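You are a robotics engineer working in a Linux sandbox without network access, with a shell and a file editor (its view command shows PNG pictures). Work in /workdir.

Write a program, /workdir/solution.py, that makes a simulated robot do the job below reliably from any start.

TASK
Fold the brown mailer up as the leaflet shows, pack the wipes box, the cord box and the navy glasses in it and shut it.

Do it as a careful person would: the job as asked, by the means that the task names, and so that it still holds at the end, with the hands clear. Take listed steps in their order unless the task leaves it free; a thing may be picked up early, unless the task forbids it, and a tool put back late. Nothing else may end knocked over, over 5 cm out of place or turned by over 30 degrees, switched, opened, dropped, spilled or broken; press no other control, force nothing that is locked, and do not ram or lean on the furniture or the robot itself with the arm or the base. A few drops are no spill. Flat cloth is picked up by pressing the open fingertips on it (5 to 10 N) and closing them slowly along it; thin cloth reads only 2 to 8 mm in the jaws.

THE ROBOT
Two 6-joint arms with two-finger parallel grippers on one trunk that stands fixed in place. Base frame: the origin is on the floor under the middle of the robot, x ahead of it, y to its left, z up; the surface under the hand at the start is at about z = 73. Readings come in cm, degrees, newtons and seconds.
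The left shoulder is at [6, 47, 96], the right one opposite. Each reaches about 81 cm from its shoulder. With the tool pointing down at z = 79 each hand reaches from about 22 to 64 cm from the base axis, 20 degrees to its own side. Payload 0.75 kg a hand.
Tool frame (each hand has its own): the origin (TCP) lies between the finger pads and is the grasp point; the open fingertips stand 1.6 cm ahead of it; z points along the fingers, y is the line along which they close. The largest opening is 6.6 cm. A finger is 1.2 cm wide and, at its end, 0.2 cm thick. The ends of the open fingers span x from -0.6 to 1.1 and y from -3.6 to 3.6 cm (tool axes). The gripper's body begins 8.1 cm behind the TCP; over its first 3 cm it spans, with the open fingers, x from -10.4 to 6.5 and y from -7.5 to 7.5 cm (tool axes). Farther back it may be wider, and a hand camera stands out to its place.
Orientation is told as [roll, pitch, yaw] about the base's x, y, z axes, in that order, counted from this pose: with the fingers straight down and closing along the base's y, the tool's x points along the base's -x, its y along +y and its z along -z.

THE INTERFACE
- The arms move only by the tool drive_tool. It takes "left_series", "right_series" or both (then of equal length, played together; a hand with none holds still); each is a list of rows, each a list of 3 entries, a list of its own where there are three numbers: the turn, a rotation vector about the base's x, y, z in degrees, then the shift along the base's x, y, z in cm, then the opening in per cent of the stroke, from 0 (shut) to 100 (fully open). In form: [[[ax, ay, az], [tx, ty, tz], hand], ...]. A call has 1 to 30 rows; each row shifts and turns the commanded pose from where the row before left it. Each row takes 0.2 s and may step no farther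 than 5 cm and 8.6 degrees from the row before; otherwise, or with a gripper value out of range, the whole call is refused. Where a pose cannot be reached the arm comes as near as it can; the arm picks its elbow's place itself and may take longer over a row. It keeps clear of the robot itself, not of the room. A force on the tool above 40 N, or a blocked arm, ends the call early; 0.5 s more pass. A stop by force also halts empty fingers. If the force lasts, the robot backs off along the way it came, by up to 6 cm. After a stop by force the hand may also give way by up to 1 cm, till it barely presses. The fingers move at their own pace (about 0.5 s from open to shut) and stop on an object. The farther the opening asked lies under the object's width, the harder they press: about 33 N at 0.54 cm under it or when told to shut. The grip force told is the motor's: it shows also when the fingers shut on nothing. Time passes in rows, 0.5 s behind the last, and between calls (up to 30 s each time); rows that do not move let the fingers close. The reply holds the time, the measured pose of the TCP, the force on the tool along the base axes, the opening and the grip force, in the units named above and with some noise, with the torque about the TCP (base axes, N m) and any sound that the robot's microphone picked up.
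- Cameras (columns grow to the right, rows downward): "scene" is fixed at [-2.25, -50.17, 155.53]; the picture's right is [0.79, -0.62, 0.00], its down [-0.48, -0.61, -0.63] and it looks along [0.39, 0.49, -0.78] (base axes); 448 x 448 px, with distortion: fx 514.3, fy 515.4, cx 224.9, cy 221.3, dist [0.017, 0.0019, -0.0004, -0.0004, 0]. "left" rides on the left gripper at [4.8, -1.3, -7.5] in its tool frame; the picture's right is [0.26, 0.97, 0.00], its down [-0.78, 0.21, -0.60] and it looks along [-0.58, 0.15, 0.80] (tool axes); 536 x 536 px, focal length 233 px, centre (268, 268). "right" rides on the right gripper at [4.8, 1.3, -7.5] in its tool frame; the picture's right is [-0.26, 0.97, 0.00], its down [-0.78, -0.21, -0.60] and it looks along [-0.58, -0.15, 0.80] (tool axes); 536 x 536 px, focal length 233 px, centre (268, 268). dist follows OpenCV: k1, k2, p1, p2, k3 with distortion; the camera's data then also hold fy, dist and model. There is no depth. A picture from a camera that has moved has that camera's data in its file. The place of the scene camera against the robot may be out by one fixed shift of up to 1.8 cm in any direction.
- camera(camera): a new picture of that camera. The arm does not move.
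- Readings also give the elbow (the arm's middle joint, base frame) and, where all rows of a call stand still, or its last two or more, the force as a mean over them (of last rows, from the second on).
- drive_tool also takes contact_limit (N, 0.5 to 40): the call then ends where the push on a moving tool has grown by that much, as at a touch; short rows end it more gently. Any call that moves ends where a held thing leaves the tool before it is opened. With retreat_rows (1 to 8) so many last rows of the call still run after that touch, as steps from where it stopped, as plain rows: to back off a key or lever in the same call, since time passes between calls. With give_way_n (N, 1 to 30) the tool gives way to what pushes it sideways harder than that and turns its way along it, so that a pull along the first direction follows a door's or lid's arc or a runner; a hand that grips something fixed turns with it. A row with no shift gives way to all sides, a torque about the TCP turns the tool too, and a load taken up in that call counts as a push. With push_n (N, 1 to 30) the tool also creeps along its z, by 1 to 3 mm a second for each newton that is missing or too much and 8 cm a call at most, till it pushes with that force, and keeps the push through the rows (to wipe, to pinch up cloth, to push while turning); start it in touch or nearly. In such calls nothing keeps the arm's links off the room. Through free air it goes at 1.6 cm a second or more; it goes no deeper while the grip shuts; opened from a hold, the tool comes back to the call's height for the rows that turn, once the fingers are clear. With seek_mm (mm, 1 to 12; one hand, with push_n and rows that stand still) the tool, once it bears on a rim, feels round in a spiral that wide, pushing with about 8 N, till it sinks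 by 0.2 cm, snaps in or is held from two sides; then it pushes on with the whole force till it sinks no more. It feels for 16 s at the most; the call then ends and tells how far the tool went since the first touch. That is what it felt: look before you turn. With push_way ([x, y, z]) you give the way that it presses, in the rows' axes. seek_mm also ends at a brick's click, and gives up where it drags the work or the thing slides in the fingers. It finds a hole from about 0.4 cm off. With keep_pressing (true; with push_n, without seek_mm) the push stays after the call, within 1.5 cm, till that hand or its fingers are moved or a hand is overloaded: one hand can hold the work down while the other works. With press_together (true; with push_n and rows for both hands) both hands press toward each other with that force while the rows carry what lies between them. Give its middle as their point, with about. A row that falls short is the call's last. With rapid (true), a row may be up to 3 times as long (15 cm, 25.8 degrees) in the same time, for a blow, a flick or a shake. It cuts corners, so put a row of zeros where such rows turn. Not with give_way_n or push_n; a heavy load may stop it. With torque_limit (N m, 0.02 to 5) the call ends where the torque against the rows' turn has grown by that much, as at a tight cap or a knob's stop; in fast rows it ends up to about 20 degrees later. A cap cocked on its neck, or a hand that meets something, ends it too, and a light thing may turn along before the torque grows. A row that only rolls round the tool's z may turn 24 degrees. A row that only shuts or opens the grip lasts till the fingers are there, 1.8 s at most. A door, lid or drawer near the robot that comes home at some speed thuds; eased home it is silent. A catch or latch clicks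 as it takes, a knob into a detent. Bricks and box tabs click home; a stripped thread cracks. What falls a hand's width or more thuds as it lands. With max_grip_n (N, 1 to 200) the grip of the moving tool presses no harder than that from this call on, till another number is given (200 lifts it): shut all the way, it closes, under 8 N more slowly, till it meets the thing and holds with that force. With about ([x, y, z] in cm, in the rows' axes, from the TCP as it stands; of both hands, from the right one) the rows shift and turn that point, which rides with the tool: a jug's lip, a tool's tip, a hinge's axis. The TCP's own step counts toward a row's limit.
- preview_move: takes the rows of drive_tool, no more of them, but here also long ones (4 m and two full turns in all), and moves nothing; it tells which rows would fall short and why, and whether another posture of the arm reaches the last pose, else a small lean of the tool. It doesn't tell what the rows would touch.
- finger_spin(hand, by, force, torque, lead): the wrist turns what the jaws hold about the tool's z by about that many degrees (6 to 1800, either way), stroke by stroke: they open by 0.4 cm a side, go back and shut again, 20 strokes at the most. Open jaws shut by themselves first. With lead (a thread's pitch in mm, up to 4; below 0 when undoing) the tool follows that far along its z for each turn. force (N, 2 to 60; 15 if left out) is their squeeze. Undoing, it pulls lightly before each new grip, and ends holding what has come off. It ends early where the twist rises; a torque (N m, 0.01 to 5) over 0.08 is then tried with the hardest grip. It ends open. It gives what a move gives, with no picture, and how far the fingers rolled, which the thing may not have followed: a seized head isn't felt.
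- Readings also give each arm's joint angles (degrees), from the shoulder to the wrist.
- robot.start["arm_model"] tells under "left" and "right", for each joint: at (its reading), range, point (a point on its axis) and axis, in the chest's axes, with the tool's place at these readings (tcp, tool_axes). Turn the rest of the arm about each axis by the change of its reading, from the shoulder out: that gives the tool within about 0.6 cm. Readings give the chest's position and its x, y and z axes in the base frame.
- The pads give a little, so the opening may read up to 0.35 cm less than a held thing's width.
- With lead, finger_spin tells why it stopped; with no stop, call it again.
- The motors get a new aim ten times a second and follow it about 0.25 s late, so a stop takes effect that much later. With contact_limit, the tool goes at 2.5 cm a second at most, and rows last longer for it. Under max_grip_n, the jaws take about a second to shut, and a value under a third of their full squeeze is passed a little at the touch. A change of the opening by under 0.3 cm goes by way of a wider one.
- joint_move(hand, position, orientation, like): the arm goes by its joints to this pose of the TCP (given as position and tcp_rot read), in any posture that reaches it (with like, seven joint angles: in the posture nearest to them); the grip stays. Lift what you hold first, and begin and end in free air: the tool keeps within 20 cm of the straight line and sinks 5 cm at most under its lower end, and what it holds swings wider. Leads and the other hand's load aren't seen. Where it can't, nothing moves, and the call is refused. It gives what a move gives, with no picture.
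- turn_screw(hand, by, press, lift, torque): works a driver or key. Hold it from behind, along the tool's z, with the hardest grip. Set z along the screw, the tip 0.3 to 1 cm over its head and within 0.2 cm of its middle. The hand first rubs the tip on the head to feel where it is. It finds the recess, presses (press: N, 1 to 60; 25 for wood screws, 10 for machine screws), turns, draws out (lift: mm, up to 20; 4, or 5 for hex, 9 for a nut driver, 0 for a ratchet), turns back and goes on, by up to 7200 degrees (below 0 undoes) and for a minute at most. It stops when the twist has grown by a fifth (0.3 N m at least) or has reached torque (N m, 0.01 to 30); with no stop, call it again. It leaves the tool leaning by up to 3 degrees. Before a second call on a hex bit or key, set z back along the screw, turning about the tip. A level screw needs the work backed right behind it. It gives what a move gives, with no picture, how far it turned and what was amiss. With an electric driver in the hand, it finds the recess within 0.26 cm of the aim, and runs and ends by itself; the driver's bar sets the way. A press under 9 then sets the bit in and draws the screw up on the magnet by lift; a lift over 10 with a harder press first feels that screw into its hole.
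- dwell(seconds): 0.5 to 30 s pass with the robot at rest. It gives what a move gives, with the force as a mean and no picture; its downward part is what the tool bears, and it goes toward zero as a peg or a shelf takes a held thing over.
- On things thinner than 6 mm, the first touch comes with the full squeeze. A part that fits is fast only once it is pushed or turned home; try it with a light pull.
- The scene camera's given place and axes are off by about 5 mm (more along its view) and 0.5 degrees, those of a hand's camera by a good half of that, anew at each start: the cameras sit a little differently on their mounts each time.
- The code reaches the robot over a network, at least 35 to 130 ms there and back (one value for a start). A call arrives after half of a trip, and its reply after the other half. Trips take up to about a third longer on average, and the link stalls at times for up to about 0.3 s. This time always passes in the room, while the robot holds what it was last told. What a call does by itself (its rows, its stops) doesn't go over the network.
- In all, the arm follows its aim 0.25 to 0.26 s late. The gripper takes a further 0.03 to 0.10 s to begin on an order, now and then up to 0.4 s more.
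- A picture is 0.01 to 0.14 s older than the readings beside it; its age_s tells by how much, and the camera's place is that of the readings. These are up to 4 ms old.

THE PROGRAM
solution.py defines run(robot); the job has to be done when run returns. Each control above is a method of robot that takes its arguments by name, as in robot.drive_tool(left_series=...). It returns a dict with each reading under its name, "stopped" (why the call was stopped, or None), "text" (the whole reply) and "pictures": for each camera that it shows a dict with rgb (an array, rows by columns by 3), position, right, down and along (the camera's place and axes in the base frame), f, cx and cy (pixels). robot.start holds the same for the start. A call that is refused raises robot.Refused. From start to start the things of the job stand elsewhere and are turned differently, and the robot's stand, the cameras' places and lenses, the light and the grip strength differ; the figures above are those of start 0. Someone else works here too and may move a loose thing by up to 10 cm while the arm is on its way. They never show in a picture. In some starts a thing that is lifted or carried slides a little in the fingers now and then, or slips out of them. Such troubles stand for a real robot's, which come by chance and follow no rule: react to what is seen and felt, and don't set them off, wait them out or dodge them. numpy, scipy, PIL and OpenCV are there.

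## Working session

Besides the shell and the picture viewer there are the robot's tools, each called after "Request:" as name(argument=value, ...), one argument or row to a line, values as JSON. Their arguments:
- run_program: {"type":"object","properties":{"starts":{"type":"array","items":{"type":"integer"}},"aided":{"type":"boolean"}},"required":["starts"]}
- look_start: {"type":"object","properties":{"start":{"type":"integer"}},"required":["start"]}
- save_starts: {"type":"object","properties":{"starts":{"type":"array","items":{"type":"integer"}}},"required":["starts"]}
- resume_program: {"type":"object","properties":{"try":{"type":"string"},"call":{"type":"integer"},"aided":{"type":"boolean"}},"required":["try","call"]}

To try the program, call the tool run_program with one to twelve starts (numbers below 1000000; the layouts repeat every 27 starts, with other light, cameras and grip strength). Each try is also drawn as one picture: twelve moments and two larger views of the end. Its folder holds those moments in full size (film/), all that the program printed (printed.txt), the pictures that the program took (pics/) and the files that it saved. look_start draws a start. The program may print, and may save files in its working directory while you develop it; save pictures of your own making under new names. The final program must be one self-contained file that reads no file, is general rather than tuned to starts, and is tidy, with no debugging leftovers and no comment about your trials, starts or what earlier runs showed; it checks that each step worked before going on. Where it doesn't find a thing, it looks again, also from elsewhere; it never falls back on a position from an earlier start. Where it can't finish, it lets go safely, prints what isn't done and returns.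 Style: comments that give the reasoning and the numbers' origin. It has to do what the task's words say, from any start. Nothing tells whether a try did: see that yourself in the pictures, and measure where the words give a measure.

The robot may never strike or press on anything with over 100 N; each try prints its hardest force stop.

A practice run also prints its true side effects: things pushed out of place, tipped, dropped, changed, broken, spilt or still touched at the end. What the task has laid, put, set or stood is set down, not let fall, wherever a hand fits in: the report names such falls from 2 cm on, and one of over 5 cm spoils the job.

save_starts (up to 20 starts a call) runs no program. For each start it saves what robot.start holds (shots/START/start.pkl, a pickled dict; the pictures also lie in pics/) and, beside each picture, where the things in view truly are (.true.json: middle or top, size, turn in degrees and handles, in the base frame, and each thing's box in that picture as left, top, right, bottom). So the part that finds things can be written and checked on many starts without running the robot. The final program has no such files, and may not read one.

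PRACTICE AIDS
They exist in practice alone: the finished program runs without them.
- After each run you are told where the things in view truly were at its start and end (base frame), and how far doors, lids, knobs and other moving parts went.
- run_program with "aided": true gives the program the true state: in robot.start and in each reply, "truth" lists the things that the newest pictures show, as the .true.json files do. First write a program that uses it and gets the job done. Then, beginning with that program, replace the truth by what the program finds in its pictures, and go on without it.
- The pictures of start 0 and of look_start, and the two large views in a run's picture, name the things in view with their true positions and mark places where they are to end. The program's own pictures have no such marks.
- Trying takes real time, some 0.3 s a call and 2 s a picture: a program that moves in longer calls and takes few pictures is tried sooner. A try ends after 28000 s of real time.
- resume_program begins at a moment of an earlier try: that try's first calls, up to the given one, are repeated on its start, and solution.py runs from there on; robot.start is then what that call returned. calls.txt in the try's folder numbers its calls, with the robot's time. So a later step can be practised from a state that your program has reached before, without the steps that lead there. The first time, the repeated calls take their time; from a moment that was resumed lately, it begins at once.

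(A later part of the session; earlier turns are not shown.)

```bash
cd /workdir && cat src/a_core.py src/b_model.py
```

```text
import itertools
import re
from collections import namedtuple
from functools import cache, cached_property

import cv2
import numpy as np
from scipy.optimize import least_squares
from scipy.spatial import KDTree
from scipy.spatial.transform import Rotation

# ---------------------------------------------------------------- geometry
# Lengths are in cm, angles in degrees and forces in newtons throughout.

X, Y, Z = np.eye(3)
LEFT, RIGHT = 1, -1
SIDES = (LEFT, RIGHT)
NAME = {LEFT: "left", RIGHT: "right"}


class Trouble(Exception):
    """A step could not be done; the text says which."""


def vec(*values):
    return np.array(values, float)


def unit(v):
    return np.asarray(v, float) / np.linalg.norm(v)


def sin(angle):
    return np.sin(np.radians(angle))


def cos(angle):
    return np.cos(np.radians(angle))


def atan2(y, x):
    return np.degrees(np.arctan2(y, x))


def wrap(angle, period=360.0):
    return (angle + period / 2) % period - period / 2


def rot_x(a):
    c, s = cos(a), sin(a)
    return np.array([[1, 0, 0], [0, c, -s], [0, s, c]])


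def rot_y(a):
    c, s = cos(a), sin(a)
    return np.array([[c, 0, s], [0, 1, 0], [-s, 0, c]])


def rot_z(a):
    c, s = cos(a), sin(a)
    return np.array([[c, -s, 0], [s, c, 0], [0, 0, 1]])


def turn(rotation_vector):
    return Rotation.from_rotvec(rotation_vector, degrees=True).as_matrix()


def turn_of(matrix):
    return Rotation.from_matrix(matrix).as_rotvec(degrees=True)


def tool_axes(along, x_hint):
    """The tool's axes with the fingers along a direction and x as near to a hint as can be."""
    z = unit(along)
    x = unit(x_hint - z * (x_hint @ z))
    return np.column_stack([x, np.cross(z, x), z])


# ---------------------------------------------------------------- the arms
# Link lengths and joint ranges are those of robot.start["arm_model"].

ELBOW = vec(5.955, 0, 30)
FOREARM, HAND = 30.0, 19.97
TIP = 1.6                       # the fingertips stand this far ahead of the TCP
STROKE = 6.6
FLANGE = np.array([[0, 0, 1.0], [0, 1, 0], [-1, 0, 0]])
JOINT_LOW, JOINT_HIGH = vec(-175, -104, 2, -175, -105, -175), vec(175, 70, 178, 175, 126, 175)
# The joints are springs with friction. Measured as command minus reading: degrees lost to
# friction, degrees of sag per N m of weight, and degrees given per N m from outside.
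FRICTION = vec(0.29, 0.62, 0.52, 0.07, 0.11, 0.29)
SAG = vec(0, -0.11, -0.24, -1.2, -0.6, -0.8)
GIVE = vec(0.6, 0.22, 0.25, 0.72, 0.72, 1.0)

# A hand's goal: the point between the fingertips, the tool's axes, the opening, the force to exert.
Pose = namedtuple("Pose", "tip axes gap push", defaults=(np.zeros(3),))


def shoulder(side):
    return vec(6, 47 * side, 96)


def chain(side, q):
    """TCP, tool axes, and a point and the axis of each joint, at the joint angles q."""
    waist = rot_z(q[0])
    upper = waist @ rot_y(q[1])
    fore = upper @ rot_y(q[2] - 90)
    rolled = fore @ rot_x(q[3])
    hand = rolled @ rot_y(q[4]) @ rot_x(q[5])
    root = shoulder(side)
    elbow = root + upper @ ELBOW
    wrist = elbow + fore[:, 0] * FOREARM
    points = np.array([root, root, elbow, wrist, wrist, wrist])
    axes = np.array([Z, waist[:, 1], waist[:, 1], fore[:, 0], rolled[:, 1], hand[:, 0]])
    return wrist + hand[:, 0] * HAND, hand @ FLANGE, points, axes


def solve_joints(side, tcp, axes, near=None):
    """The joint angles for a pose: with the wrist bent down, or the way that is nearer to `near`."""
    reach = tcp - axes[:, 2] * HAND - shoulder(side)
    upper, bend = np.linalg.norm(ELBOW), atan2(ELBOW[0], ELBOW[2])
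    span = min(np.linalg.norm(reach), upper + FOREARM - 1e-6)
    lift = np.degrees(np.arccos((upper ** 2 + span ** 2 - FOREARM ** 2) / (2 * upper * span)))
    inner = np.degrees(np.arccos((upper ** 2 + FOREARM ** 2 - span ** 2) / (2 * upper * FOREARM)))
    arm = vec(atan2(reach[1], reach[0]), atan2(np.hypot(*reach[:2]), reach[2]) - lift - bend,
              180 - inner + bend)
    w = (rot_z(arm[0]) @ rot_y(arm[1] + arm[2] - 90)).T @ axes @ FLANGE.T
    wrist = vec(atan2(w[1, 0], -w[2, 0]), atan2(np.hypot(w[1, 0], w[2, 0]), w[0, 0]),
                atan2(w[0, 1], w[0, 2]))
    flipped = wrap(wrist * vec(1, -1, 1) + vec(180, 0, 180))
    if near is not None and abs(flipped - near[3:]).sum() < abs(wrist - near[3:]).sum():
        wrist = flipped
    return np.r_[arm, wrist]


def hand_parts(side, pose):
    """The hand as convex pieces, each by its corners: fingers, rail, motor block, camera, wrist."""
    def block(x, y, z):
        return np.array(list(itertools.product(x, y, z)), float)

    half = pose.gap / 2
    # Distance behind the tip, half width and thickness of a finger, as the cameras show them.
    finger = np.vstack([block((-width, width), (half, half + thickness), (-back,))
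                        for back, width, thickness in ((0, 0.55, 0.2), (4, 1.7, 2.1), (6.6, 2.7, 2.85), (9.3, 2.8, 2.85))])
    parts = (finger, finger * (1, -1, 1), block((-3, 3), (-7.5, 7.5), (-9.5, -13.6)),
             block((-10.8, -3), (-2.1, 2.1), (-10.6, -16.1)),
             block((3, 6.6), vec(-0.9, 0.9) - 1.3 * side, (-8.7, -11.1)), block((-3.2, 3), (-3, 3), (-13.6, -23.6)))
    return [part @ pose.axes.T + pose.tip for part in parts]


@cache
def hand_skin(side, gap):
    """Points on the hand, about a centimetre and a half apart, in its own axes."""
    share = np.linspace(0, 1, 9)[:, None, None, None]
    parts = hand_parts(side, Pose(np.zeros(3), np.eye(3), gap))
    points = np.vstack(parts + [(part[:, None] * share + part * (1 - share)).reshape(-1, 3) for part in parts])
    return points[np.unique(np.round(points / 1.6), axis=0, return_index=True)[1]]


def hand_points(side, pose):
    return hand_skin(side, round(pose.gap)) @ pose.axes.T + pose.tip


def backed(pose, distance):
    """The pose drawn back along the fingers, with no force."""
    return pose._replace(tip=pose.tip - pose.axes[:, 2] * distance, push=np.zeros(3))


def shifted(pose, shift):
    return pose._replace(tip=pose.tip + shift, push=np.zeros(3))


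class Arm:
    """Turns true poses into the commands that bring a soft, slightly miscounted arm there."""

    def __init__(self, side, reading):
        self.side, self.name = side, NAME[side]
        self.miscount = np.zeros(6)     # true joint angles minus read ones
        self.askew = np.zeros(6)        # turn and shift of the camera on its mount
        self.grey = np.full(3, 140.0)   # the bare table's colour to that camera
        self.drag = np.zeros(6)         # which way each joint last moved, from -1 to 1
        self.read(reading)
        self.goal = self.pose()
        self.resume()

    def read(self, reading):
        angles = np.delete(reading[self.name + "_joint angles"], 2).astype(float)
        angles[[0, 3, 5]] *= -self.side
        self.read_tcp = vec(*reading[self.name + "_position"])
        self.read_axes = Rotation.from_euler(
            "xyz", reading[self.name + "_tcp_rot"], degrees=True).as_matrix() @ np.diag([-1, 1, -1])
        self.joints = solve_joints(self.side, self.read_tcp, self.read_axes, angles)
        self.opening = reading[self.name + "_opening"]
        self.force = vec(*reading.get(self.name + "_mean force", reading[self.name + "_wrist_force"]))

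    def pose(self):
        """Where the hand truly is."""
        tcp, axes = chain(self.side, self.joints + self.miscount)[:2]
        return Pose(tcp + axes[:, 2] * TIP, axes, self.opening)

    def miss(self, pose):
        return np.linalg.norm(self.pose().tip - pose.tip)

    def is_free(self):
        """In free air a hand reads under 5 N, unless friction shows in that; 7 N push it off by 0.5 cm or more."""
        return np.linalg.norm(self.force) < 7 or self.miss(self.goal) < 0.4

    def resume(self, push=np.zeros(3)):
        """Plan on from where the hand is, exerting that force."""
        self.goal = self.pose()._replace(gap=self.goal.gap, push=push)
        self.planned = self.joints
        self.command = self.command_for(self.joints, push)

    def joints_for(self, pose, near=None):
        tcp = pose.tip - pose.axes[:, 2] * TIP
        return solve_joints(self.side, tcp, pose.axes, near) - self.miscount

    def slack(self, pose):
        """How many degrees the joints keep from their ends, and the wrist from its dead point."""
        q = self.joints_for(pose)
        return min((q - JOINT_LOW).min(), (JOINT_HIGH - q).min(), q[2] - 14, q[4] - 14)

    def command_for(self, q, push):
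        tcp, axes, points, pivots = chain(self.side, q)
        # Weight (N), centre and last carrying joint of the upper arm, the forearm and the hand.
        links = ((7.7, points[1] + 0.75 * (points[2] - points[1]), 1),
                 (7.3, points[2] + pivots[3] * 18.8, 2), (7.0, points[3] + axes @ vec(-2.2, 0, 9.8), 5))
        weight = sum((np.cross(centre - points, -load * Z) * pivots).sum(1) * (np.arange(6) <= last)
                     for load, centre, last in links) / 100
        outside = (np.cross(tcp + axes[:, 2] * TIP - points, push) * pivots).sum(1) / 100
        return chain(self.side, q + SAG * weight + FRICTION * self.drag + GIVE * outside)[:2]

    def step(self, pose):
        """The turn and shift of the command that take the hand on to a pose close by."""
        q = self.joints_for(pose, self.planned)
        self.drag = np.clip(self.drag + (q - self.planned) / 0.06, -1, 1)
        before, self.command = self.command, self.command_for(q, pose.push)
        self.planned, self.goal = q, pose
        return turn_of(self.command[1] @ before[1].T), self.command[0] - before[0]

    def between(self, a, b, share):
        """A pose on the straight way from a to b.

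        Wide turns follow the joints, which keeps the wrist clear of its dead point.
        """
        spin = turn_of(b.axes @ a.axes.T)
        axes = turn(spin * share) @ a.axes
        if self.swing(a, b) > 30:
            first, last = self.joints_for(a), self.joints_for(b)
            axes = chain(self.side, first + (last - first) * share + self.miscount)[1]
        return Pose(a.tip + (b.tip - a.tip) * share, axes, a.gap + (b.gap - a.gap) * share,
                    a.push + (b.push - a.push) * share)

    def swing(self, a, b):
        """How far the joint that turns most has to turn from a to b."""
        return abs(self.joints_for(b) - self.joints_for(a)).max()


class Rig:
    """Both arms, moved together along lists of poses."""

    def __init__(self, robot):
        self.robot = robot
        self.arms = {side: Arm(side, robot.start) for side in SIDES}
        self.clicks = 0
        self.carrying = False

    def move(self, paths, pace=3.0, turn_pace=7.0, rest=0, free=False, **options):
        """Follow paths {side: poses} in step, at `pace` cm a row. False if the robot stopped short.

        With free, the hands end in free air, and their readings correct the planning.
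        """
        paths = {side: [self.arms[side].goal, *([path] if isinstance(path, Pose) else path)]
                 for side, path in paths.items()}
        stages = []
        for index in range(1, max(map(len, paths.values()))):
            legs = {side: (path + path[-1:] * index)[index - 1:index + 1] for side, path in paths.items()}
            count = int(max(max(np.linalg.norm(b.tip - a.tip) / pace, np.linalg.norm(b.push - a.push) / 8,
                                self.arms[side].swing(a, b) / turn_pace)
                            for side, (a, b) in legs.items())) + 1
            stages += [{side: self.arms[side].between(a, b, k / count) for side, (a, b) in legs.items()}
                       for k in range(1, count + 1)]
        stages += stages[-1:] * rest
        while stages:
            stages = self.play(stages, options)
        if stages is None:
            return False
        if free:
            loose = [side for side in paths if self.arms[side].is_free()]
            for side in loose:
                self.arms[side].resume()
            return len(loose) == len(paths)
        return True

    def play(self, stages, options):
        """Send as many stages as fit in one call. Gives those that remain, None if the way is barred."""
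        rows, owners = {side: [] for side in stages[0]}, []
        for number, stage in enumerate(stages, 1):
            steps = {side: self.arms[side].step(pose) for side, pose in stage.items()}
            # A row may hold 8.6 degrees and 5 cm at the most, and a call 30 rows.
            parts = int(max(max(np.linalg.norm(spin) / 8.4, np.linalg.norm(shift) / 4.8)
                            for spin, shift in steps.values())) + 1
            for side, (spin, shift) in steps.items():
                opening = float(np.clip(stage[side].gap / STROKE * 100, 0, 100))
                rows[side] += [[(spin / parts).tolist(), (shift / parts).tolist(), opening]] * parts
            owners += [number] * parts
            if len(owners) > 26:
                break
        reply = self.robot.drive_tool(**{NAME[side] + "_series": rows[side] for side in rows}, **options)
        self.clicks += reply["text"].count("click")
        still = {side: (arm.read_tcp, arm.read_axes) for side, arm in self.arms.items()
                 if all(np.linalg.norm(row[1]) < 0.01 for row in rows.get(side, ()))}
        for arm in self.arms.values():
            arm.read(reply)
        # A stop resets the commands of both hands, a pose out of reach that of the one.
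        goals = {side: arm.goal for side, arm in self.arms.items()}
        reset = [arm for arm in self.arms.values()
                 if reply["stopped"] or arm.name + " hand out of reach" in reply["text"]]
        for arm in reset:
            arm.resume(-arm.force)
            arm.command = still.get(arm.side, arm.command)
        # Card that gives way between the fingers is taken for a lost load: both hands then go on.
        slid = re.search(r"stopped in row (\d+).*held thing left", reply["text"])
        if slid and not self.carrying:
            number = owners[min(int(slid[1]), len(owners)) - 1]
            return [{**goals, **stage} for stage in stages[min(number, len(stages) - 1):]]
        return None if reset else stages[owners[-1]:]

    def place(self, paths, within=0.1, **options):
        """Move through free air, and correct until the readings agree with the last poses."""
        ends = {side: path if isinstance(path, Pose) else path[-1] for side, path in paths.items()}
        for _ in range(3):
            if not self.move(paths, free=True, **options):
                return False
            paths = {side: end for side, end in ends.items() if self.arms[side].miss(end) > within}
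            if not paths:
                break
        return all(self.arms[side].miss(end) < 0.6 for side, end in paths.items())


# ---------------------------------------------------------------- the mailer
# Its own axes: u toward the lid, v to the left, z up, from the middle of the base on the table.
# The outlines were measured on pictures of the flat blank.

TABLE = 73.0
CARD = 0.3
HALF_DEPTH, HALF_WIDTH = 5.15, 9.83     # the base's creases
WALL = 6.3                              # from a wall's foot crease to its top
EAR_CREASE, WING_CREASE, TUCK_CREASE = 9.48, 8.7, 21.41
SIDE_END = 22.9                         # the free edge of an inner wall

# A panel hangs on its parent by a crease that lies `at` from the middle in the direction `out`.
Panel = namedtuple("Panel", "parent out at outline")


def cut_blank():
    def box(u0, u1, v):
        return np.array([(u0, -v), (u1, -v), (u1, v), (u0, v)], float)

    panels = {
        "base": Panel(None, X, 0, box(-HALF_DEPTH, HALF_DEPTH, HALF_WIDTH)),
        "front": Panel("base", -X, HALF_DEPTH, box(-11.47, -HALF_DEPTH, EAR_CREASE)),
        "back": Panel("base", X, HALF_DEPTH, box(HALF_DEPTH, 11.45, EAR_CREASE)),
        "lid": Panel("back", X, 11.45, box(11.45, TUCK_CREASE, WING_CREASE)),
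        "tuck": Panel("lid", X, TUCK_CREASE, np.array([
            (TUCK_CREASE, -8.25), (25.3, -8.25), (26.55, -7.7), (27.08, -6.3),
            (27.08, 6.3), (26.55, 7.7), (25.3, 8.25), (TUCK_CREASE, 8.25)])),
    }
    ear = np.array([(5.45, EAR_CREASE), (11.25, EAR_CREASE), (11.12, 11.7), (9.68, 14.25), (5.45, 14.25)])
    for side in SIDES:
        for name, parent, at, outline in (
                ("back ear", "back", EAR_CREASE, ear),
                ("front ear", "front", EAR_CREASE, ear[::-1] * (-1, 1)),
                ("outer", "base", HALF_WIDTH, [(-5.28, HALF_WIDTH), (5.28, HALF_WIDTH), (5.28, 16.12), (-5.28, 16.12)]),
                ("top", ("outer", side), 16.12, [(-4.85, 16.12), (4.85, 16.12), (4.85, 16.82), (-4.85, 16.82)]),
                ("inner", ("top", side), 16.82, [(-4.85, 16.82), (4.85, 16.82), (4.58, SIDE_END), (-4.58, SIDE_END)]),
                ("wing", "lid", WING_CREASE, [(11.7, WING_CREASE), (20.8, WING_CREASE), (18.83, 14.07),
                                              (15.95, 14.07), (13.9, 12.67), (12.35, 10.85)])):
            panels[name, side] = Panel(parent, Y * side, at, (np.array(outline) * (1, side))[::side])
    return panels


PANELS = cut_blank()
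SLABS = {name: np.array([(*corner, z) for corner in panel.outline for z in (0, CARD)]) for name, panel in PANELS.items()}
CREASES = [name for name in PANELS if name != "base"]


@cache
def borders(name):
    """The outward normal of each edge of a panel, and the edge's distance from the origin."""
    outline = PANELS[name].outline
    edges = np.roll(outline, -1, 0) - outline
    normals = edges[:, ::-1] * (1, -1) / np.linalg.norm(edges, axis=1)[:, None]
    return normals, (outline * normals).sum(1, keepdims=True)


def beyond(name, points):
    """How far points of the flat blank lie outside a panel; below zero within it."""
    normals, distances = borders(name)
    return (normals @ points[:, :2].T - distances).max(0)


def strip(side):
    """The three panels that are rolled into a side wall."""
    return ("outer", side), ("top", side), ("inner", side)


class Mailer:
    """Where the mailer lies, and how far each crease is folded."""

    def __init__(self, x, y, yaw, angles=None):
        self.centre, self.yaw, self.axes = vec(x, y, TABLE), yaw, rot_z(yaw)
        self.angles = {**dict.fromkeys(CREASES, 0.0), **(angles or {})}

    def folded(self, angles):
        return Mailer(*self.centre[:2], self.yaw, {**self.angles, **angles})

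    def toward(self, x, y, share):
        """The mailer a share of the way to lying square at a place."""
        return Mailer(*(self.centre[:2] * (1 - share) + vec(x, y) * share), self.yaw * (1 - share), self.angles)

    @cached_property
    def frames(self):
        """For each panel, the turn and shift that take it from the flat blank to its place."""
        frames = {"base": (self.axes, self.centre)}
        for name in CREASES:
            panel = PANELS[name]
            angle = self.angles[name]
            fold = rot_y(-angle * panel.out[0]) if panel.out[0] else rot_x(angle * panel.out[1])
            pivot = panel.out * panel.at + Z * CARD / 2
            axes, origin = frames[panel.parent]
            frames[name] = axes @ fold, origin + axes @ (pivot - fold @ pivot)
        return frames

    def point(self, panel, u, v, z=CARD / 2):
        """Where a point of the flat blank now is, in the mailer's own axes."""
        axes, origin = self.frames[panel]
        return (axes @ vec(u, v, z) + origin - self.centre) @ self.axes

    def corners(self):
        """For each panel, the corners of both its faces."""
        return [SLABS[name] @ axes.T + origin for name, (axes, origin) in self.frames.items()]

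    def distance(self, points):
        """How near the nearest of the points comes to the card."""
        nearest = np.inf
        for name, (axes, origin) in self.frames.items():
            flat = (points - origin) @ axes
            nearest = min(nearest, np.hypot(np.maximum(beyond(name, flat), 0), flat[:, 2] - CARD / 2).min())
        return nearest - CARD / 2

    def pose(self, side, point, axes, gap=0.0, push=(0, 0, 0), spot=(0, 0, 0)):
        """A hand's pose from the mailer's axes, given for the left hand and mirrored for the right.

        `spot` is the part of the hand that is to be at the point, from between the fingertips.
        """
        mirror = np.diag([1.0, side, 1.0])
        frame = self.axes @ mirror
        return Pose(self.centre + frame @ (vec(*point) - axes @ vec(*spot)), frame @ axes @ mirror,
                    gap, frame @ vec(*push))

    def on(self, side, panel, point, axes, gap=0.0, push=(0, 0, 0)):
        """The same for a hand that rides on a panel: point and axes are those on the flat blank."""
        fold = self.axes.T @ self.frames[panel][0]
        return self.pose(side, self.point(panel, *point), fold @ axes, gap, push)


def aim(heading, dip, roll=0.0):
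    """Tool axes with the fingers toward a heading, dipped below the level, closing on the level.

    The camera is then under the hand and its motor block on top; `roll` turns about the fingers.
    """
    return rot_z(heading) @ rot_y(dip) @ FLANGE @ rot_z(roll)


# ---------------------------------------------------------------- the things to pack

Thing = namedtuple("Thing", "name size")
WIPES = Thing("wipes box", (7.5, 5.0, 1.6))
CORD = Thing("cord box", (7.0, 4.5, 1.6))
GLASSES = Thing("navy glasses", (13.7, 4.7, 2.7))
THINGS = (WIPES, CORD, GLASSES)
Place = namedtuple("Place", "foot yaw")
```

```bash
cd /workdir && cat src/c_1view.py src/c_3things.py src/d_1hands.py
```

```text
# ---------------------------------------------------------------- pictures
# Only the hands' cameras are used: an arm often hides the table from the scene camera.

Edges = namedtuple("Edges", "panel points pixels normals")


def mount(side):
    """The given place and axes (right, down, along) of a hand's camera in its tool frame."""
    return vec(4.82, -1.28 * side, -7.46), rot_z(-90 - 14.83 * side) @ rot_x(36.64) @ rot_z(180)


def sample(image, pixels):
    """The image at fractional pixels; zero outside it."""
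    flat = pixels.reshape(-1, pixels.shape[-2], 2).astype(np.float32)
    return cv2.remap(image, flat, None, cv2.INTER_LINEAR).reshape(pixels.shape[:-1] + image.shape[2:])


def paint(image, pixels, value=1):
    """Fill the convex hull of the pixels."""
    corners = cv2.convexHull(np.round(np.clip(pixels, -4000, 4000) * 8).astype(np.int32))
    cv2.fillConvexPoly(image, corners, value, shift=3)


def grown(mask, radius):
    return cv2.dilate(mask.astype(np.uint8), cv2.getStructuringElement(cv2.MORPH_ELLIPSE, (2 * radius + 1,) * 2)) > 0


def lattice(xs, ys, z):
    return np.stack([*np.meshgrid(xs, ys, indexing="ij"), np.full((len(xs), len(ys)), z)], -1)


class View:
    """A picture from a hand's camera, and where that camera truly stood."""

    def __init__(self, arm, picture, other):
        self.arm, self.focal, self.middle = arm, picture["f"], vec(picture["cx"], picture["cy"]) - 0.5
        place, axes = mount(arm.side)
        tool = np.column_stack([picture[name] for name in ("right", "down", "along")]) @ axes.T
        self.joints = solve_joints(arm.side, picture["position"] - tool @ place, tool, arm.joints)
        self.settle(arm.miscount, arm.askew)
        self.rgb = cv2.GaussianBlur(picture["rgb"].astype(np.float32), (0, 0), 0.7)
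        self.brown = self.rgb[..., 0] - self.rgb[..., 2]
        joints = chain(other.side, other.joints + other.miscount)[2]
        cube = np.array(list(itertools.product((-3.0, 3.0), repeat=3)))
        limbs = [np.vstack([a + cube, b + cube]) for a, b in (joints[1:3], joints[2:4])]
        hidden = np.zeros(self.brown.shape, np.uint8)
        for part in (*hand_parts(arm.side, arm.pose())[:2], *hand_parts(other.side, other.pose()), *limbs):
            self.paint(hidden, part)
        hidden[[0, -1]] = hidden[:, [0, -1]] = 1
        self.clear = (~grown(hidden, 6)).astype(np.float32)

    def settle(self, miscount, askew):
        tcp, tool = chain(self.arm.side, self.joints + miscount)[:2]
        place, axes = mount(self.arm.side)
        self.place, self.axes = tcp + tool @ (place + askew[3:]), tool @ turn(askew[:3]) @ axes

    def project(self, points):
        seen = (points - self.place) @ self.axes
        return self.middle + self.focal * seen[..., :2] / np.maximum(seen[..., 2:], 0.01)

    def paint(self, image, corners, value=1):
        """Draw a convex body, without the part that lies behind the lens."""
        depth = (corners - self.place) @ self.axes[:, 2] - 1.0
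        if depth.max() <= 0:
            return
        if depth.min() < 0:
            a, b = np.nonzero((depth[:, None] > 0) & (depth <= 0))
            cuts = corners[a] + (corners[b] - corners[a]) * (depth[a] / (depth[a] - depth[b]))[:, None]
            corners = np.vstack([corners[depth > 0], cuts])
        scale = len(image) / len(self.brown)
        paint(image, (self.project(corners) + 0.5) * scale - 0.5, value)

    def colours(self):
        """Logarithms of red, green and blue against those of the bare table."""
        return np.log((self.rgb + 4) / (self.arm.grey + 4)).astype(np.float32)

    def card(self):
        """From 1 where the picture shows card to -1 where it does not; 0 where an arm hides it."""
        red, _, blue = np.moveaxis(self.colours(), -1, 0)
        # Card is 0.45 to 0.7 redder than the table on this scale, in light and in shade.
        return np.clip(np.minimum(red - blue - 0.25, 1.1 - red + blue) / 0.1, -1, 1) * self.clear

    def edges(self, points, along, outward, reach):
        """Near each point of an outline, the pixel where the brown ends, and how sharply it does."""
        pixels = self.project(points)
        tangents = self.project(points + 0.1 * along) - pixels
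        tangents /= np.linalg.norm(tangents, axis=1)[:, None] + 1e-9
        normals = tangents[:, ::-1] * (-1, 1)
        normals *= np.sign(((self.project(points + 0.1 * outward) - pixels) * normals).sum(1))[:, None]
        steps = np.arange(-reach - 1, reach + 1.01, 0.25)
        lines = pixels[:, None] + normals[:, None] * steps[:, None]
        profile = np.mean([sample(self.brown, lines + k * tangents[:, None]) for k in (-1.5, 0, 1.5)], 0)
        fall = profile[:, :-8] - profile[:, 8:]
        found = pixels + normals * steps[4:-4][fall.argmax(1)][:, None]
        return found, normals, fall.max(1) * sample(self.clear, found) * sample(self.clear, pixels)


def rim(spacing=0.5):
    """Points along the panels' outlines: the panel's number, the point, its outward normal, and
    whether the table lies beside it on the flat blank."""
    rows = []
    for number, panel in enumerate(PANELS.values()):
        for a, b in zip(panel.outline, np.roll(panel.outline, -1, 0)):
            count = int(np.linalg.norm(b - a) / spacing)
            rows += [(number, *(a + (b - a) * (k + 0.5) / count), 0, *unit(b - a)[::-1] * (1, -1), 0) for k in range(count)]
    rows = np.array(rows)
    points, normals = rows[:, 1:4], rows[:, 4:]
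    bare = np.min([beyond(name, points + normals * out) for name in PANELS for out in (0.3, 0.8)], 0) > 0.2
    return rows[:, 0].astype(int), points, normals, bare


RIM_PANEL, RIM_POINT, RIM_NORMAL, RIM_BARE = rim()


def spot_blank(view):
    """Where the flat blank fits best on the table as one picture shows it, and how much of it is seen."""
    cell, half = 0.8, 38
    xs, ys = np.arange(-15, 85, cell), np.arange(-60, 60, cell)
    seen = sample(view.card(), view.project(lattice(xs, ys, TABLE + CARD)))
    shape = np.zeros((2 * half + 1,) * 2, np.uint8)
    for panel in PANELS.values():
        paint(shape, panel.outline[:, ::-1] / cell + half)
    # Only a band on either side of the outline counts, for the floor is brown as well.
    stencil = (grown(shape == 0, 4) & (shape > 0)).astype(np.float32) - (grown(shape, 4) & (shape == 0))
    stencil += 0.3 * shape
    best = []
    for yaw in range(-90, 90, 3):
        turned = cv2.warpAffine(stencil, cv2.getRotationMatrix2D((half, half), yaw, 1), stencil.shape)
        _, score, _, (column, row) = cv2.minMaxLoc(cv2.matchTemplate(seen, turned, cv2.TM_CCORR))
        best.append((score / abs(stencil).sum(), xs[row + half], ys[column + half], yaw))
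    score, *place = max(best)
    return Mailer(*place), score


def trace_blank(view):
    """Match the flat blank's outline in a picture whose own place is in doubt."""
    mailer, score = spot_blank(view)
    if score < 0.15:
        return None
    flat, outward = RIM_POINT[RIM_BARE] + CARD * Z, RIM_NORMAL[RIM_BARE]

    def placed(error):
        axes = turn(error[:3])
        return axes @ mailer.axes, view.place + axes @ (mailer.centre - view.place) + error[3:]

    def misses(error):
        axes, origin = placed(error)
        return np.r_[((view.project(flat[good] @ axes.T + origin) - pixels[good]) * normals[good]).sum(1), 0.1 * error]

    error = np.zeros(6)
    for reach in (16, 12, 8, 5, 3, 3):
        axes, origin = placed(error)
        pixels, normals, fall = view.edges(flat @ axes.T + origin, np.cross(outward, Z) @ axes.T, outward @ axes.T, reach)
        good = fall > 6
        if good.sum() < 50:
            return None
        error = least_squares(misses, error, loss="cauchy", f_scale=reach / 5).x
    if np.median(abs(misses(error))) > 0.6:
        return None
    return mailer, Edges(0, flat[good], pixels[good], normals[good])


def table_grey(views):
    """The colour of the bare table to one camera: the commonest that is about neutral."""
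    points = lattice(np.arange(28, 66), np.arange(-36, 30), TABLE)
    rgb = np.vstack([sample(view.rgb * view.clear[..., None], view.project(points)).reshape(-1, 3) for view in views])
    rgb = rgb[rgb.min(1) > 50]
    warmth = np.log(rgb[:, 0] / rgb[:, 2])
    return np.median(rgb[abs(warmth - np.percentile(warmth, 20)) < 0.12], 0)


def calibrate(views):
    """Find the arms' miscounts, the cameras' seats and the flat blank's place from pictures of it."""
    arms = list(dict.fromkeys(view.arm for view in views))
    for arm in arms:
        arm.grey = table_grey([view for view in views if view.arm is arm])
    traces = {view: trace for view in views if (trace := trace_blank(view))}
    if not traces:
        return None
    # How far each is to be expected off: six joints, the camera's turn and place.
    doubt = np.tile(np.r_[1, 1, 1, 3, 2, 2.5, [0.25] * 3, [0.2] * 3], len(arms))

    def misses(unknown):
        mailer, found = Mailer(*unknown[:3]), []
        for view, (_, edges) in traces.items():
            view.settle(*np.split(unknown[3:].reshape(len(arms), -1)[arms.index(view.arm)], 2))
            found.append(((view.project(edges.points @ mailer.axes.T + mailer.centre) - edges.pixels) * edges.normals).sum(1))
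        return found

    first = np.median([(*mailer.centre[:2], mailer.yaw) for mailer, _ in traces.values()], 0)
    unknown = np.r_[first, 0 * doubt]
    for scale in (5.0, 0.6):
        unknown = least_squares(lambda x: np.concatenate([*misses(x), np.tile(x[3:] / doubt * 0.2, 25)]),
                                unknown, loss="cauchy", f_scale=scale).x
    agreeing = [view.arm for view, miss in zip(traces, misses(unknown)) if np.median(abs(miss)) < 0.9]
    DEV(locals())
    if any(agreeing.count(arm) < 0.3 * len(views) for arm in arms):
        return None
    for arm, values in zip(arms, unknown[3:].reshape(len(arms), -1)):
        arm.miscount, arm.askew = np.split(values, 2)
        arm.resume()
    for view in views:
        view.settle(view.arm.miscount, view.arm.askew)
    return Mailer(*unknown[:3])


# ---------------------------------------------------------------- finding the things

def corners_of(thing, place, margin=0.0):
    half = vec(*thing.size[:2]) / 2 + margin
    return np.array(list(itertools.product(*zip(-half, half), (0, thing.size[2])))) @ rot_z(place.yaw).T + place.foot


def likeness(view, thing):
    """From 0 to 1, how much each pixel has the thing's colour and not that of the tray, the tin or the card."""
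    red, green, blue = np.moveaxis(view.colours(), -1, 0)
    tests = {WIPES: (green - red - 0.15, green - blue),
             CORD: (red - green - 0.33, 0.3 - abs(green - blue)),
             GLASSES: (blue - green - 0.15, 0.35 - abs(green - red), -red - 0.2)}[thing]
    return np.clip(np.min(tests, 0) / 0.12, 0, 1)


def stencil_of(thing, yaw, slant, cell, half):
    """The thing as it shows on a level plane through its top, from a camera at that slant."""
    def cells(points):
        return ((points[:, :2] - points[:, 2:] * slant) / cell + half)[:, ::-1]

    shape = np.zeros((2 * half + 1,) * 2, np.uint8)
    if thing is GLASSES:
        # Half of the front, from the bridge round one rim and its hinge. It is arched and lies aslant.
        line = np.array([(0, 1.1), (0.9, 1.0), (1.5, 1.85), (2.6, 2.25), (4.2, 2.2), (5.7, 1.5), (6.7, 1.45), (5.9, 1.3),
                         (5.9, 0.2), (5.4, -1.3), (4.5, -2.05), (3.4, -2.25), (2.25, -1.85), (1.3, -0.75), (0.9, 1.0)])
        x, y = np.vstack([line[::-1] * (-1, 1), line]).T
        frame = cells(np.c_[x, y, -0.07 * x - 0.02 * x ** 2] @ rot_z(yaw).T)
        cv2.polylines(shape, [np.round(frame * 8).astype(np.int32)], False, 255, 1, cv2.LINE_AA, 3)
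    else:
        paint(shape, cells(corners_of(thing, Place(-thing.size[2] * Z, yaw))))
    around = grown(shape, 5) & (shape == 0)
    return np.float32(shape / shape.sum() - around / around.sum())


def spot_thing(view, thing):
    """How well the thing is seen in a picture, and its place; (0, None) if it is not clearly seen."""
    cell, half, height = 0.2, 42, 2.05 if thing is GLASSES else thing.size[2]
    xs, ys = np.arange(6, 84, cell), np.arange(-66, 54, cell)
    points = lattice(xs, ys, TABLE + height)
    slants = (view.place - points)[..., :2] / (view.place[2] - TABLE - height)
    seen = sample(likeness(view, thing) * view.clear, view.project(points)) * (np.linalg.norm(slants, axis=2) < 1.5)
    _, _, blobs, middles = cv2.connectedComponentsWithStats(grown(seen > 0.5, 4).astype(np.uint8))
    best = 0.0, None
    for area, (column, row) in zip(blobs[1:, 4] * cell ** 2, middles[1:].astype(int)):
        top, left = row - half - 15, column - half - 15
        if not 30 < area < 250 or min(top, left) < 0 or row + half >= len(xs) or column + half >= len(ys):
            continue
        patch = seen[top:row + half + 16, left:column + half + 16]
        for yaw in range(0, 360 if thing is GLASSES else 180, 2):
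            stencil = stencil_of(thing, yaw, slants[row, column], cell, half)
            _, score, _, (j, i) = cv2.minMaxLoc(cv2.matchTemplate(patch, stencil, cv2.TM_CCORR))
            if score > best[0]:
                best = score, Place(vec(xs[top + i + half], ys[left + j + half], TABLE), yaw)
    score, place = best
    if place and thing is not GLASSES and sample(view.clear, view.project(corners_of(thing, place))).mean() < 0.85:
        return 0.0, None
    return best if score > (0.36 if thing is GLASSES else 0.62) else (0.0, None)


class Ground:
    """A map of the table top, half a centimetre to the cell."""
    CELL = 0.5
    XS, YS = np.arange(10, 80, CELL), np.arange(-60, 55, CELL)

    def __init__(self, views, mailer, places):
        points = lattice(self.XS, self.YS, TABLE)
        bare = shown = marked = 0
        for view in views:
            pixels, colours = view.project(points), view.colours()
            # Shadows are soft, while things as pale as the table still have sharp edges.
            sharp = cv2.morphologyEx(cv2.GaussianBlur(colours[..., 1], (0, 0), 1), cv2.MORPH_GRADIENT, np.ones((5, 5)))
            colours, clear = sample(colours, pixels), sample(view.clear, pixels) > 0.99
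            steep = np.linalg.norm((points - view.place)[..., :2], axis=2) < view.place[2] - TABLE
            marked = marked | (clear & steep & (sample(sharp, pixels) > 0.2))
            grey = clear & (np.ptp(colours, axis=2) < 0.13)
            if grey.any():
                bare = bare + (grey & (abs(colours[..., 1] - np.median(colours[grey, 1]) + 0.2) < 0.45))
                shown = shown + clear
        bare = (bare >= 0.5 * shown) & (shown >= 2)
        own = self.cover(mailer.corners()) | self.cover([corners_of(*item, 2.0) for item in places.items()])
        # The table's top is convex, so it is the hull of the wide bare patches round the blank.
        self.table = np.zeros(bare.shape, np.uint8)
        _, patches = cv2.connectedComponents(grown(~grown(~bare, 4), 4).astype(np.uint8))
        beside = np.setdiff1d(patches[grown(own, 2) & (points[..., 0] > mailer.centre[0])], 0)
        paint(self.table, np.argwhere(np.isin(patches, beside) | self.cover(mailer.corners()[2:5]))[:, ::-1])
        self.table = self.table > 0
        marked = grown(marked & ~grown(own, 2) & ~grown(~self.table, 3), 4)
        self.clutter = grown(~grown(~self.table | bare | grown(own, 3), 2), 2) | ~grown(~marked, 4)

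    def cover(self, bodies):
        """The cells under convex bodies."""
        mask = np.zeros((len(self.XS), len(self.YS)), np.uint8)
        for corners in bodies:
            paint(mask, (corners[:, 1::-1] - (self.YS[0], self.XS[0])) / self.CELL)
        return mask > 0

    def room_for(self, corners, taken):
        """The points, a centimetre apart, at which a body keeps off the taken cells."""
        stencil = np.zeros((41, 41), np.uint8)
        paint(stencil, corners[:, 1::-1] / self.CELL + 20)
        free = cv2.dilate(taken.astype(np.uint8), stencil, borderValue=1) == 0
        return lattice(self.XS, self.YS, TABLE)[::2, ::2][free[::2, ::2]]


# ---------------------------------------------------------------- getting about and looking

CORNER = 0.55       # half the width of a fingertip
TRIES = 4
# The left hand's tip, heading, dip and roll for the first pictures. The wrist is turned in many
# ways, so that each joint's miscount shows by itself.
SURVEY = ((34, 12, 20, 0, 80, 0), (28, 17, 12, -90, 90, -45), (41, 13, 18, -60, 60, 0), (37, 13, 18, -30, 65, 170),
          (40, 24, 13, -120, 30, 0), (34, 24, 11, -90, 45, -135), (41, 13, 14, -120, 30, 180), (35, 25, 16, -65, 45, 140))
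# Two places for a camera beside the mailer, some 30 degrees apart as seen from it.
STATIONS = ((-2, 27, 24), (13, 31, 15))


def lowest_spot(axes, gap):
    """The corner of the fingertips that meets a level surface first."""
    return vec(0.4 - CORNER * np.tanh(30 * axes[2, 0]), -gap / 2 * np.tanh(30 * axes[2, 1]), 0)


def deck_distance(points):
    """The robot's deck ends at x = 17.6 and has its top at z = 83.3."""
    return np.maximum(points[:, 0] - 17.6, points[:, 2] - 83.3).min()


class Hands:
    """Moves the hands round the mailer, and keeps up with how it lies."""

    def __init__(self, robot):
        self.rig = Rig(robot)
        self.arms = self.rig.arms
        self.mailer = None
        self.holds = {}     # where on the mailer a hand holds it down

    def go(self, paths, **options):
        if not self.rig.move(paths, **options):
            raise Trouble("an arm was stopped")

    def place(self, paths, **options):
        if not self.rig.place(paths, **options):
            raise Trouble("an arm was stopped")

    def clearance(self, side, pose):
        """How far a hand keeps from the mailer, the deck, and things up to 2 cm high on the table."""
        points = hand_points(side, pose)
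        return min(self.mailer.distance(points), deck_distance(points), points[:, 2].min() - TABLE - 2)

    def route(self, side, start, end):
        """The way between two poses that keeps clear best: straight, or round the side."""
        arm, ways = self.arms[side], [[start, end]]
        other = KDTree(hand_points(-side, self.arms[-side].goal))
        for v, z in itertools.product((22, 30), (16, 11)):
            hub = self.mailer.pose(side, (-3, v, z), start.axes).tip
            middle = arm.between(start, end, 0.5)._replace(tip=hub)
            wide = [shifted(pose, side * Y * np.clip(side * (hub - pose.tip)[1], 0, 12)) for pose in (start, end)]
            ways += [[start, middle, end], [start, start._replace(tip=hub), end._replace(tip=hub), end],
                     [start, wide[0], middle, wide[1], end]]
        best, least = None, np.inf
        for way in ways:
            risk = 0.0
            for a, b in zip(way, way[1:]):
                count = int(max(np.linalg.norm(b.tip - a.tip) / 2.5, arm.swing(a, b) / 12)) + 1
                for pose in (arm.between(a, b, (k + 0.5) / count) for k in range(count) if risk < least):
                    room = min(self.clearance(side, pose), arm.slack(pose) / 3 + 2,
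                               other.query(hand_points(side, pose), distance_upper_bound=3)[0].min() - 1)
                    risk += max(0.0, 1.8 - room) ** 3
            if risk < least:
                best, least = way, risk
            if least < 0.2:
                break
        DEV_ROUTE(locals())
        return best

    def travel(self, targets, approach=0.0, within=2.0):
        """Bring hands to poses in free air: out along the fingers, across, and in along the fingers."""
        paths = {}
        for side, target in targets.items():
            here = backed(self.arms[side].goal, 0)
            clear = next((pose for pose in (backed(here, distance) for distance in range(8))
                          if self.clearance(side, pose) > 2), backed(here, 8))
            slowing = [backed(target, distance) for distance in (3, 1.5, 0.5, 0) if distance < approach]
            paths[side] = [here, *self.route(side, clear, backed(target, approach)), *slowing]
            self.holds.pop(side, None)
        self.place(paths, within=within, pace=4.0)

    def withdraw(self):
        """Let go of whatever the hands hold or press on, and back them off."""
        self.rig.carrying, self.holds = False, {}
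        for side, arm in self.arms.items():
            pose = arm.pose()._replace(gap=min(arm.opening + 1.5, STROKE) if arm.opening > 0.1 else 0.0)
            self.rig.move({side: pose}, rest=2, max_grip_n=200)
            if self.mailer and self.clearance(side, pose) < 2:
                self.rig.move({side: backed(pose, 5)}, pace=1.5, free=True)

    def view(self, side):
        picture = self.rig.robot.camera(camera=NAME[side])["pictures"][NAME[side]]
        return View(self.arms[side], picture, self.arms[-side])

    def survey(self):
        """Calibrate on the flat blank. Gives the pictures."""
        for _ in range(3):
            views = []
            for *tip, heading, dip, roll in SURVEY:
                self.rig.move({side: Mailer(0, 0, 0).pose(side, tip, aim(heading, dip, roll), STROKE) for side in SIDES},
                              pace=4.0, rest=1, free=True)
                views += [self.view(side) for side in SIDES]
            self.mailer = calibrate(views)
            if self.mailer:
                return views
        raise Trouble("the flat mailer was not found")

    def lookout(self, side, station, target):
        """The pose that aims a hand's camera at a target; the fingers leave the most in view 8 degrees off their line."""
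        sight = vec(*target) - station
        axes = aim(atan2(sight[1], sight[0]), atan2(-sight[2], np.hypot(*sight[:2])) + 8)
        return self.mailer.pose(side, station, axes, STROKE, spot=mount(LEFT)[0] - TIP * Z)

    def look(self, expected=None):
        """Look at the mailer from both sides; `expected` gives the creases that were just worked on."""
        before, self.mailer = self.mailer, self.mailer.folded(expected or {})
        corners = dict(zip(PANELS, self.mailer.corners()))
        middle = np.mean([corners[name].mean(0) for name in expected or ["lid"]], 0)
        target = 0.6 * (middle - self.mailer.centre) @ self.mailer.axes
        views = [self.view(side) for side in self.holds]
        free = [side for side in SIDES if side not in self.holds]
        for station in STATIONS[::-1]:
            self.travel({side: self.lookout(side, station, target * (1, side, 1)) for side in free})
            views += [self.view(side) for side in free]
        self.mailer = track(views, self.mailer, before)

    def glance(self):
        """Check on the mailer from where the hands are."""
        self.mailer = track([self.view(side) for side in SIDES], self.mailer, self.mailer)

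    def until(self, done, step, *args):
        """Repeat a step till the mailer is seen to be as it should. Each step is told its try's number."""
        for attempt in range(TRIES):
            if done(self.mailer.angles):
                return
            try:
                rep(f"== {step.__name__}{args} {attempt}")
                step(*args, attempt)
            except Trouble as trouble:
                rep(f"!! {trouble}", *SIDES)
                self.withdraw()
                self.look()
        if not done(self.mailer.angles):
            raise Trouble(f"could not {step.__name__.replace('_', ' ')}")

    def hold_down(self, side, point, axes=aim(-90, 58, 180), gap=0.0):
        """Press the blank on the table with both fingertips; 22 N hold against a push of 10 N."""
        if self.holds.get(side) == point:
            return
        if -side in self.holds:
            self.travel({-side: self.lookout(-side, STATIONS[0], (2, 0, 3))})
        pose = self.mailer.pose(side, (*point, CARD), axes, gap, spot=lowest_spot(axes, gap))
        self.travel({side: shifted(pose, 1.2 * Z)}, 8, 0.3)
        self.go({side: [pose, pose._replace(push=-22 * Z)]}, pace=0.5)
        self.holds[side] = point
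        rep("held", side)
        self.glance()
```

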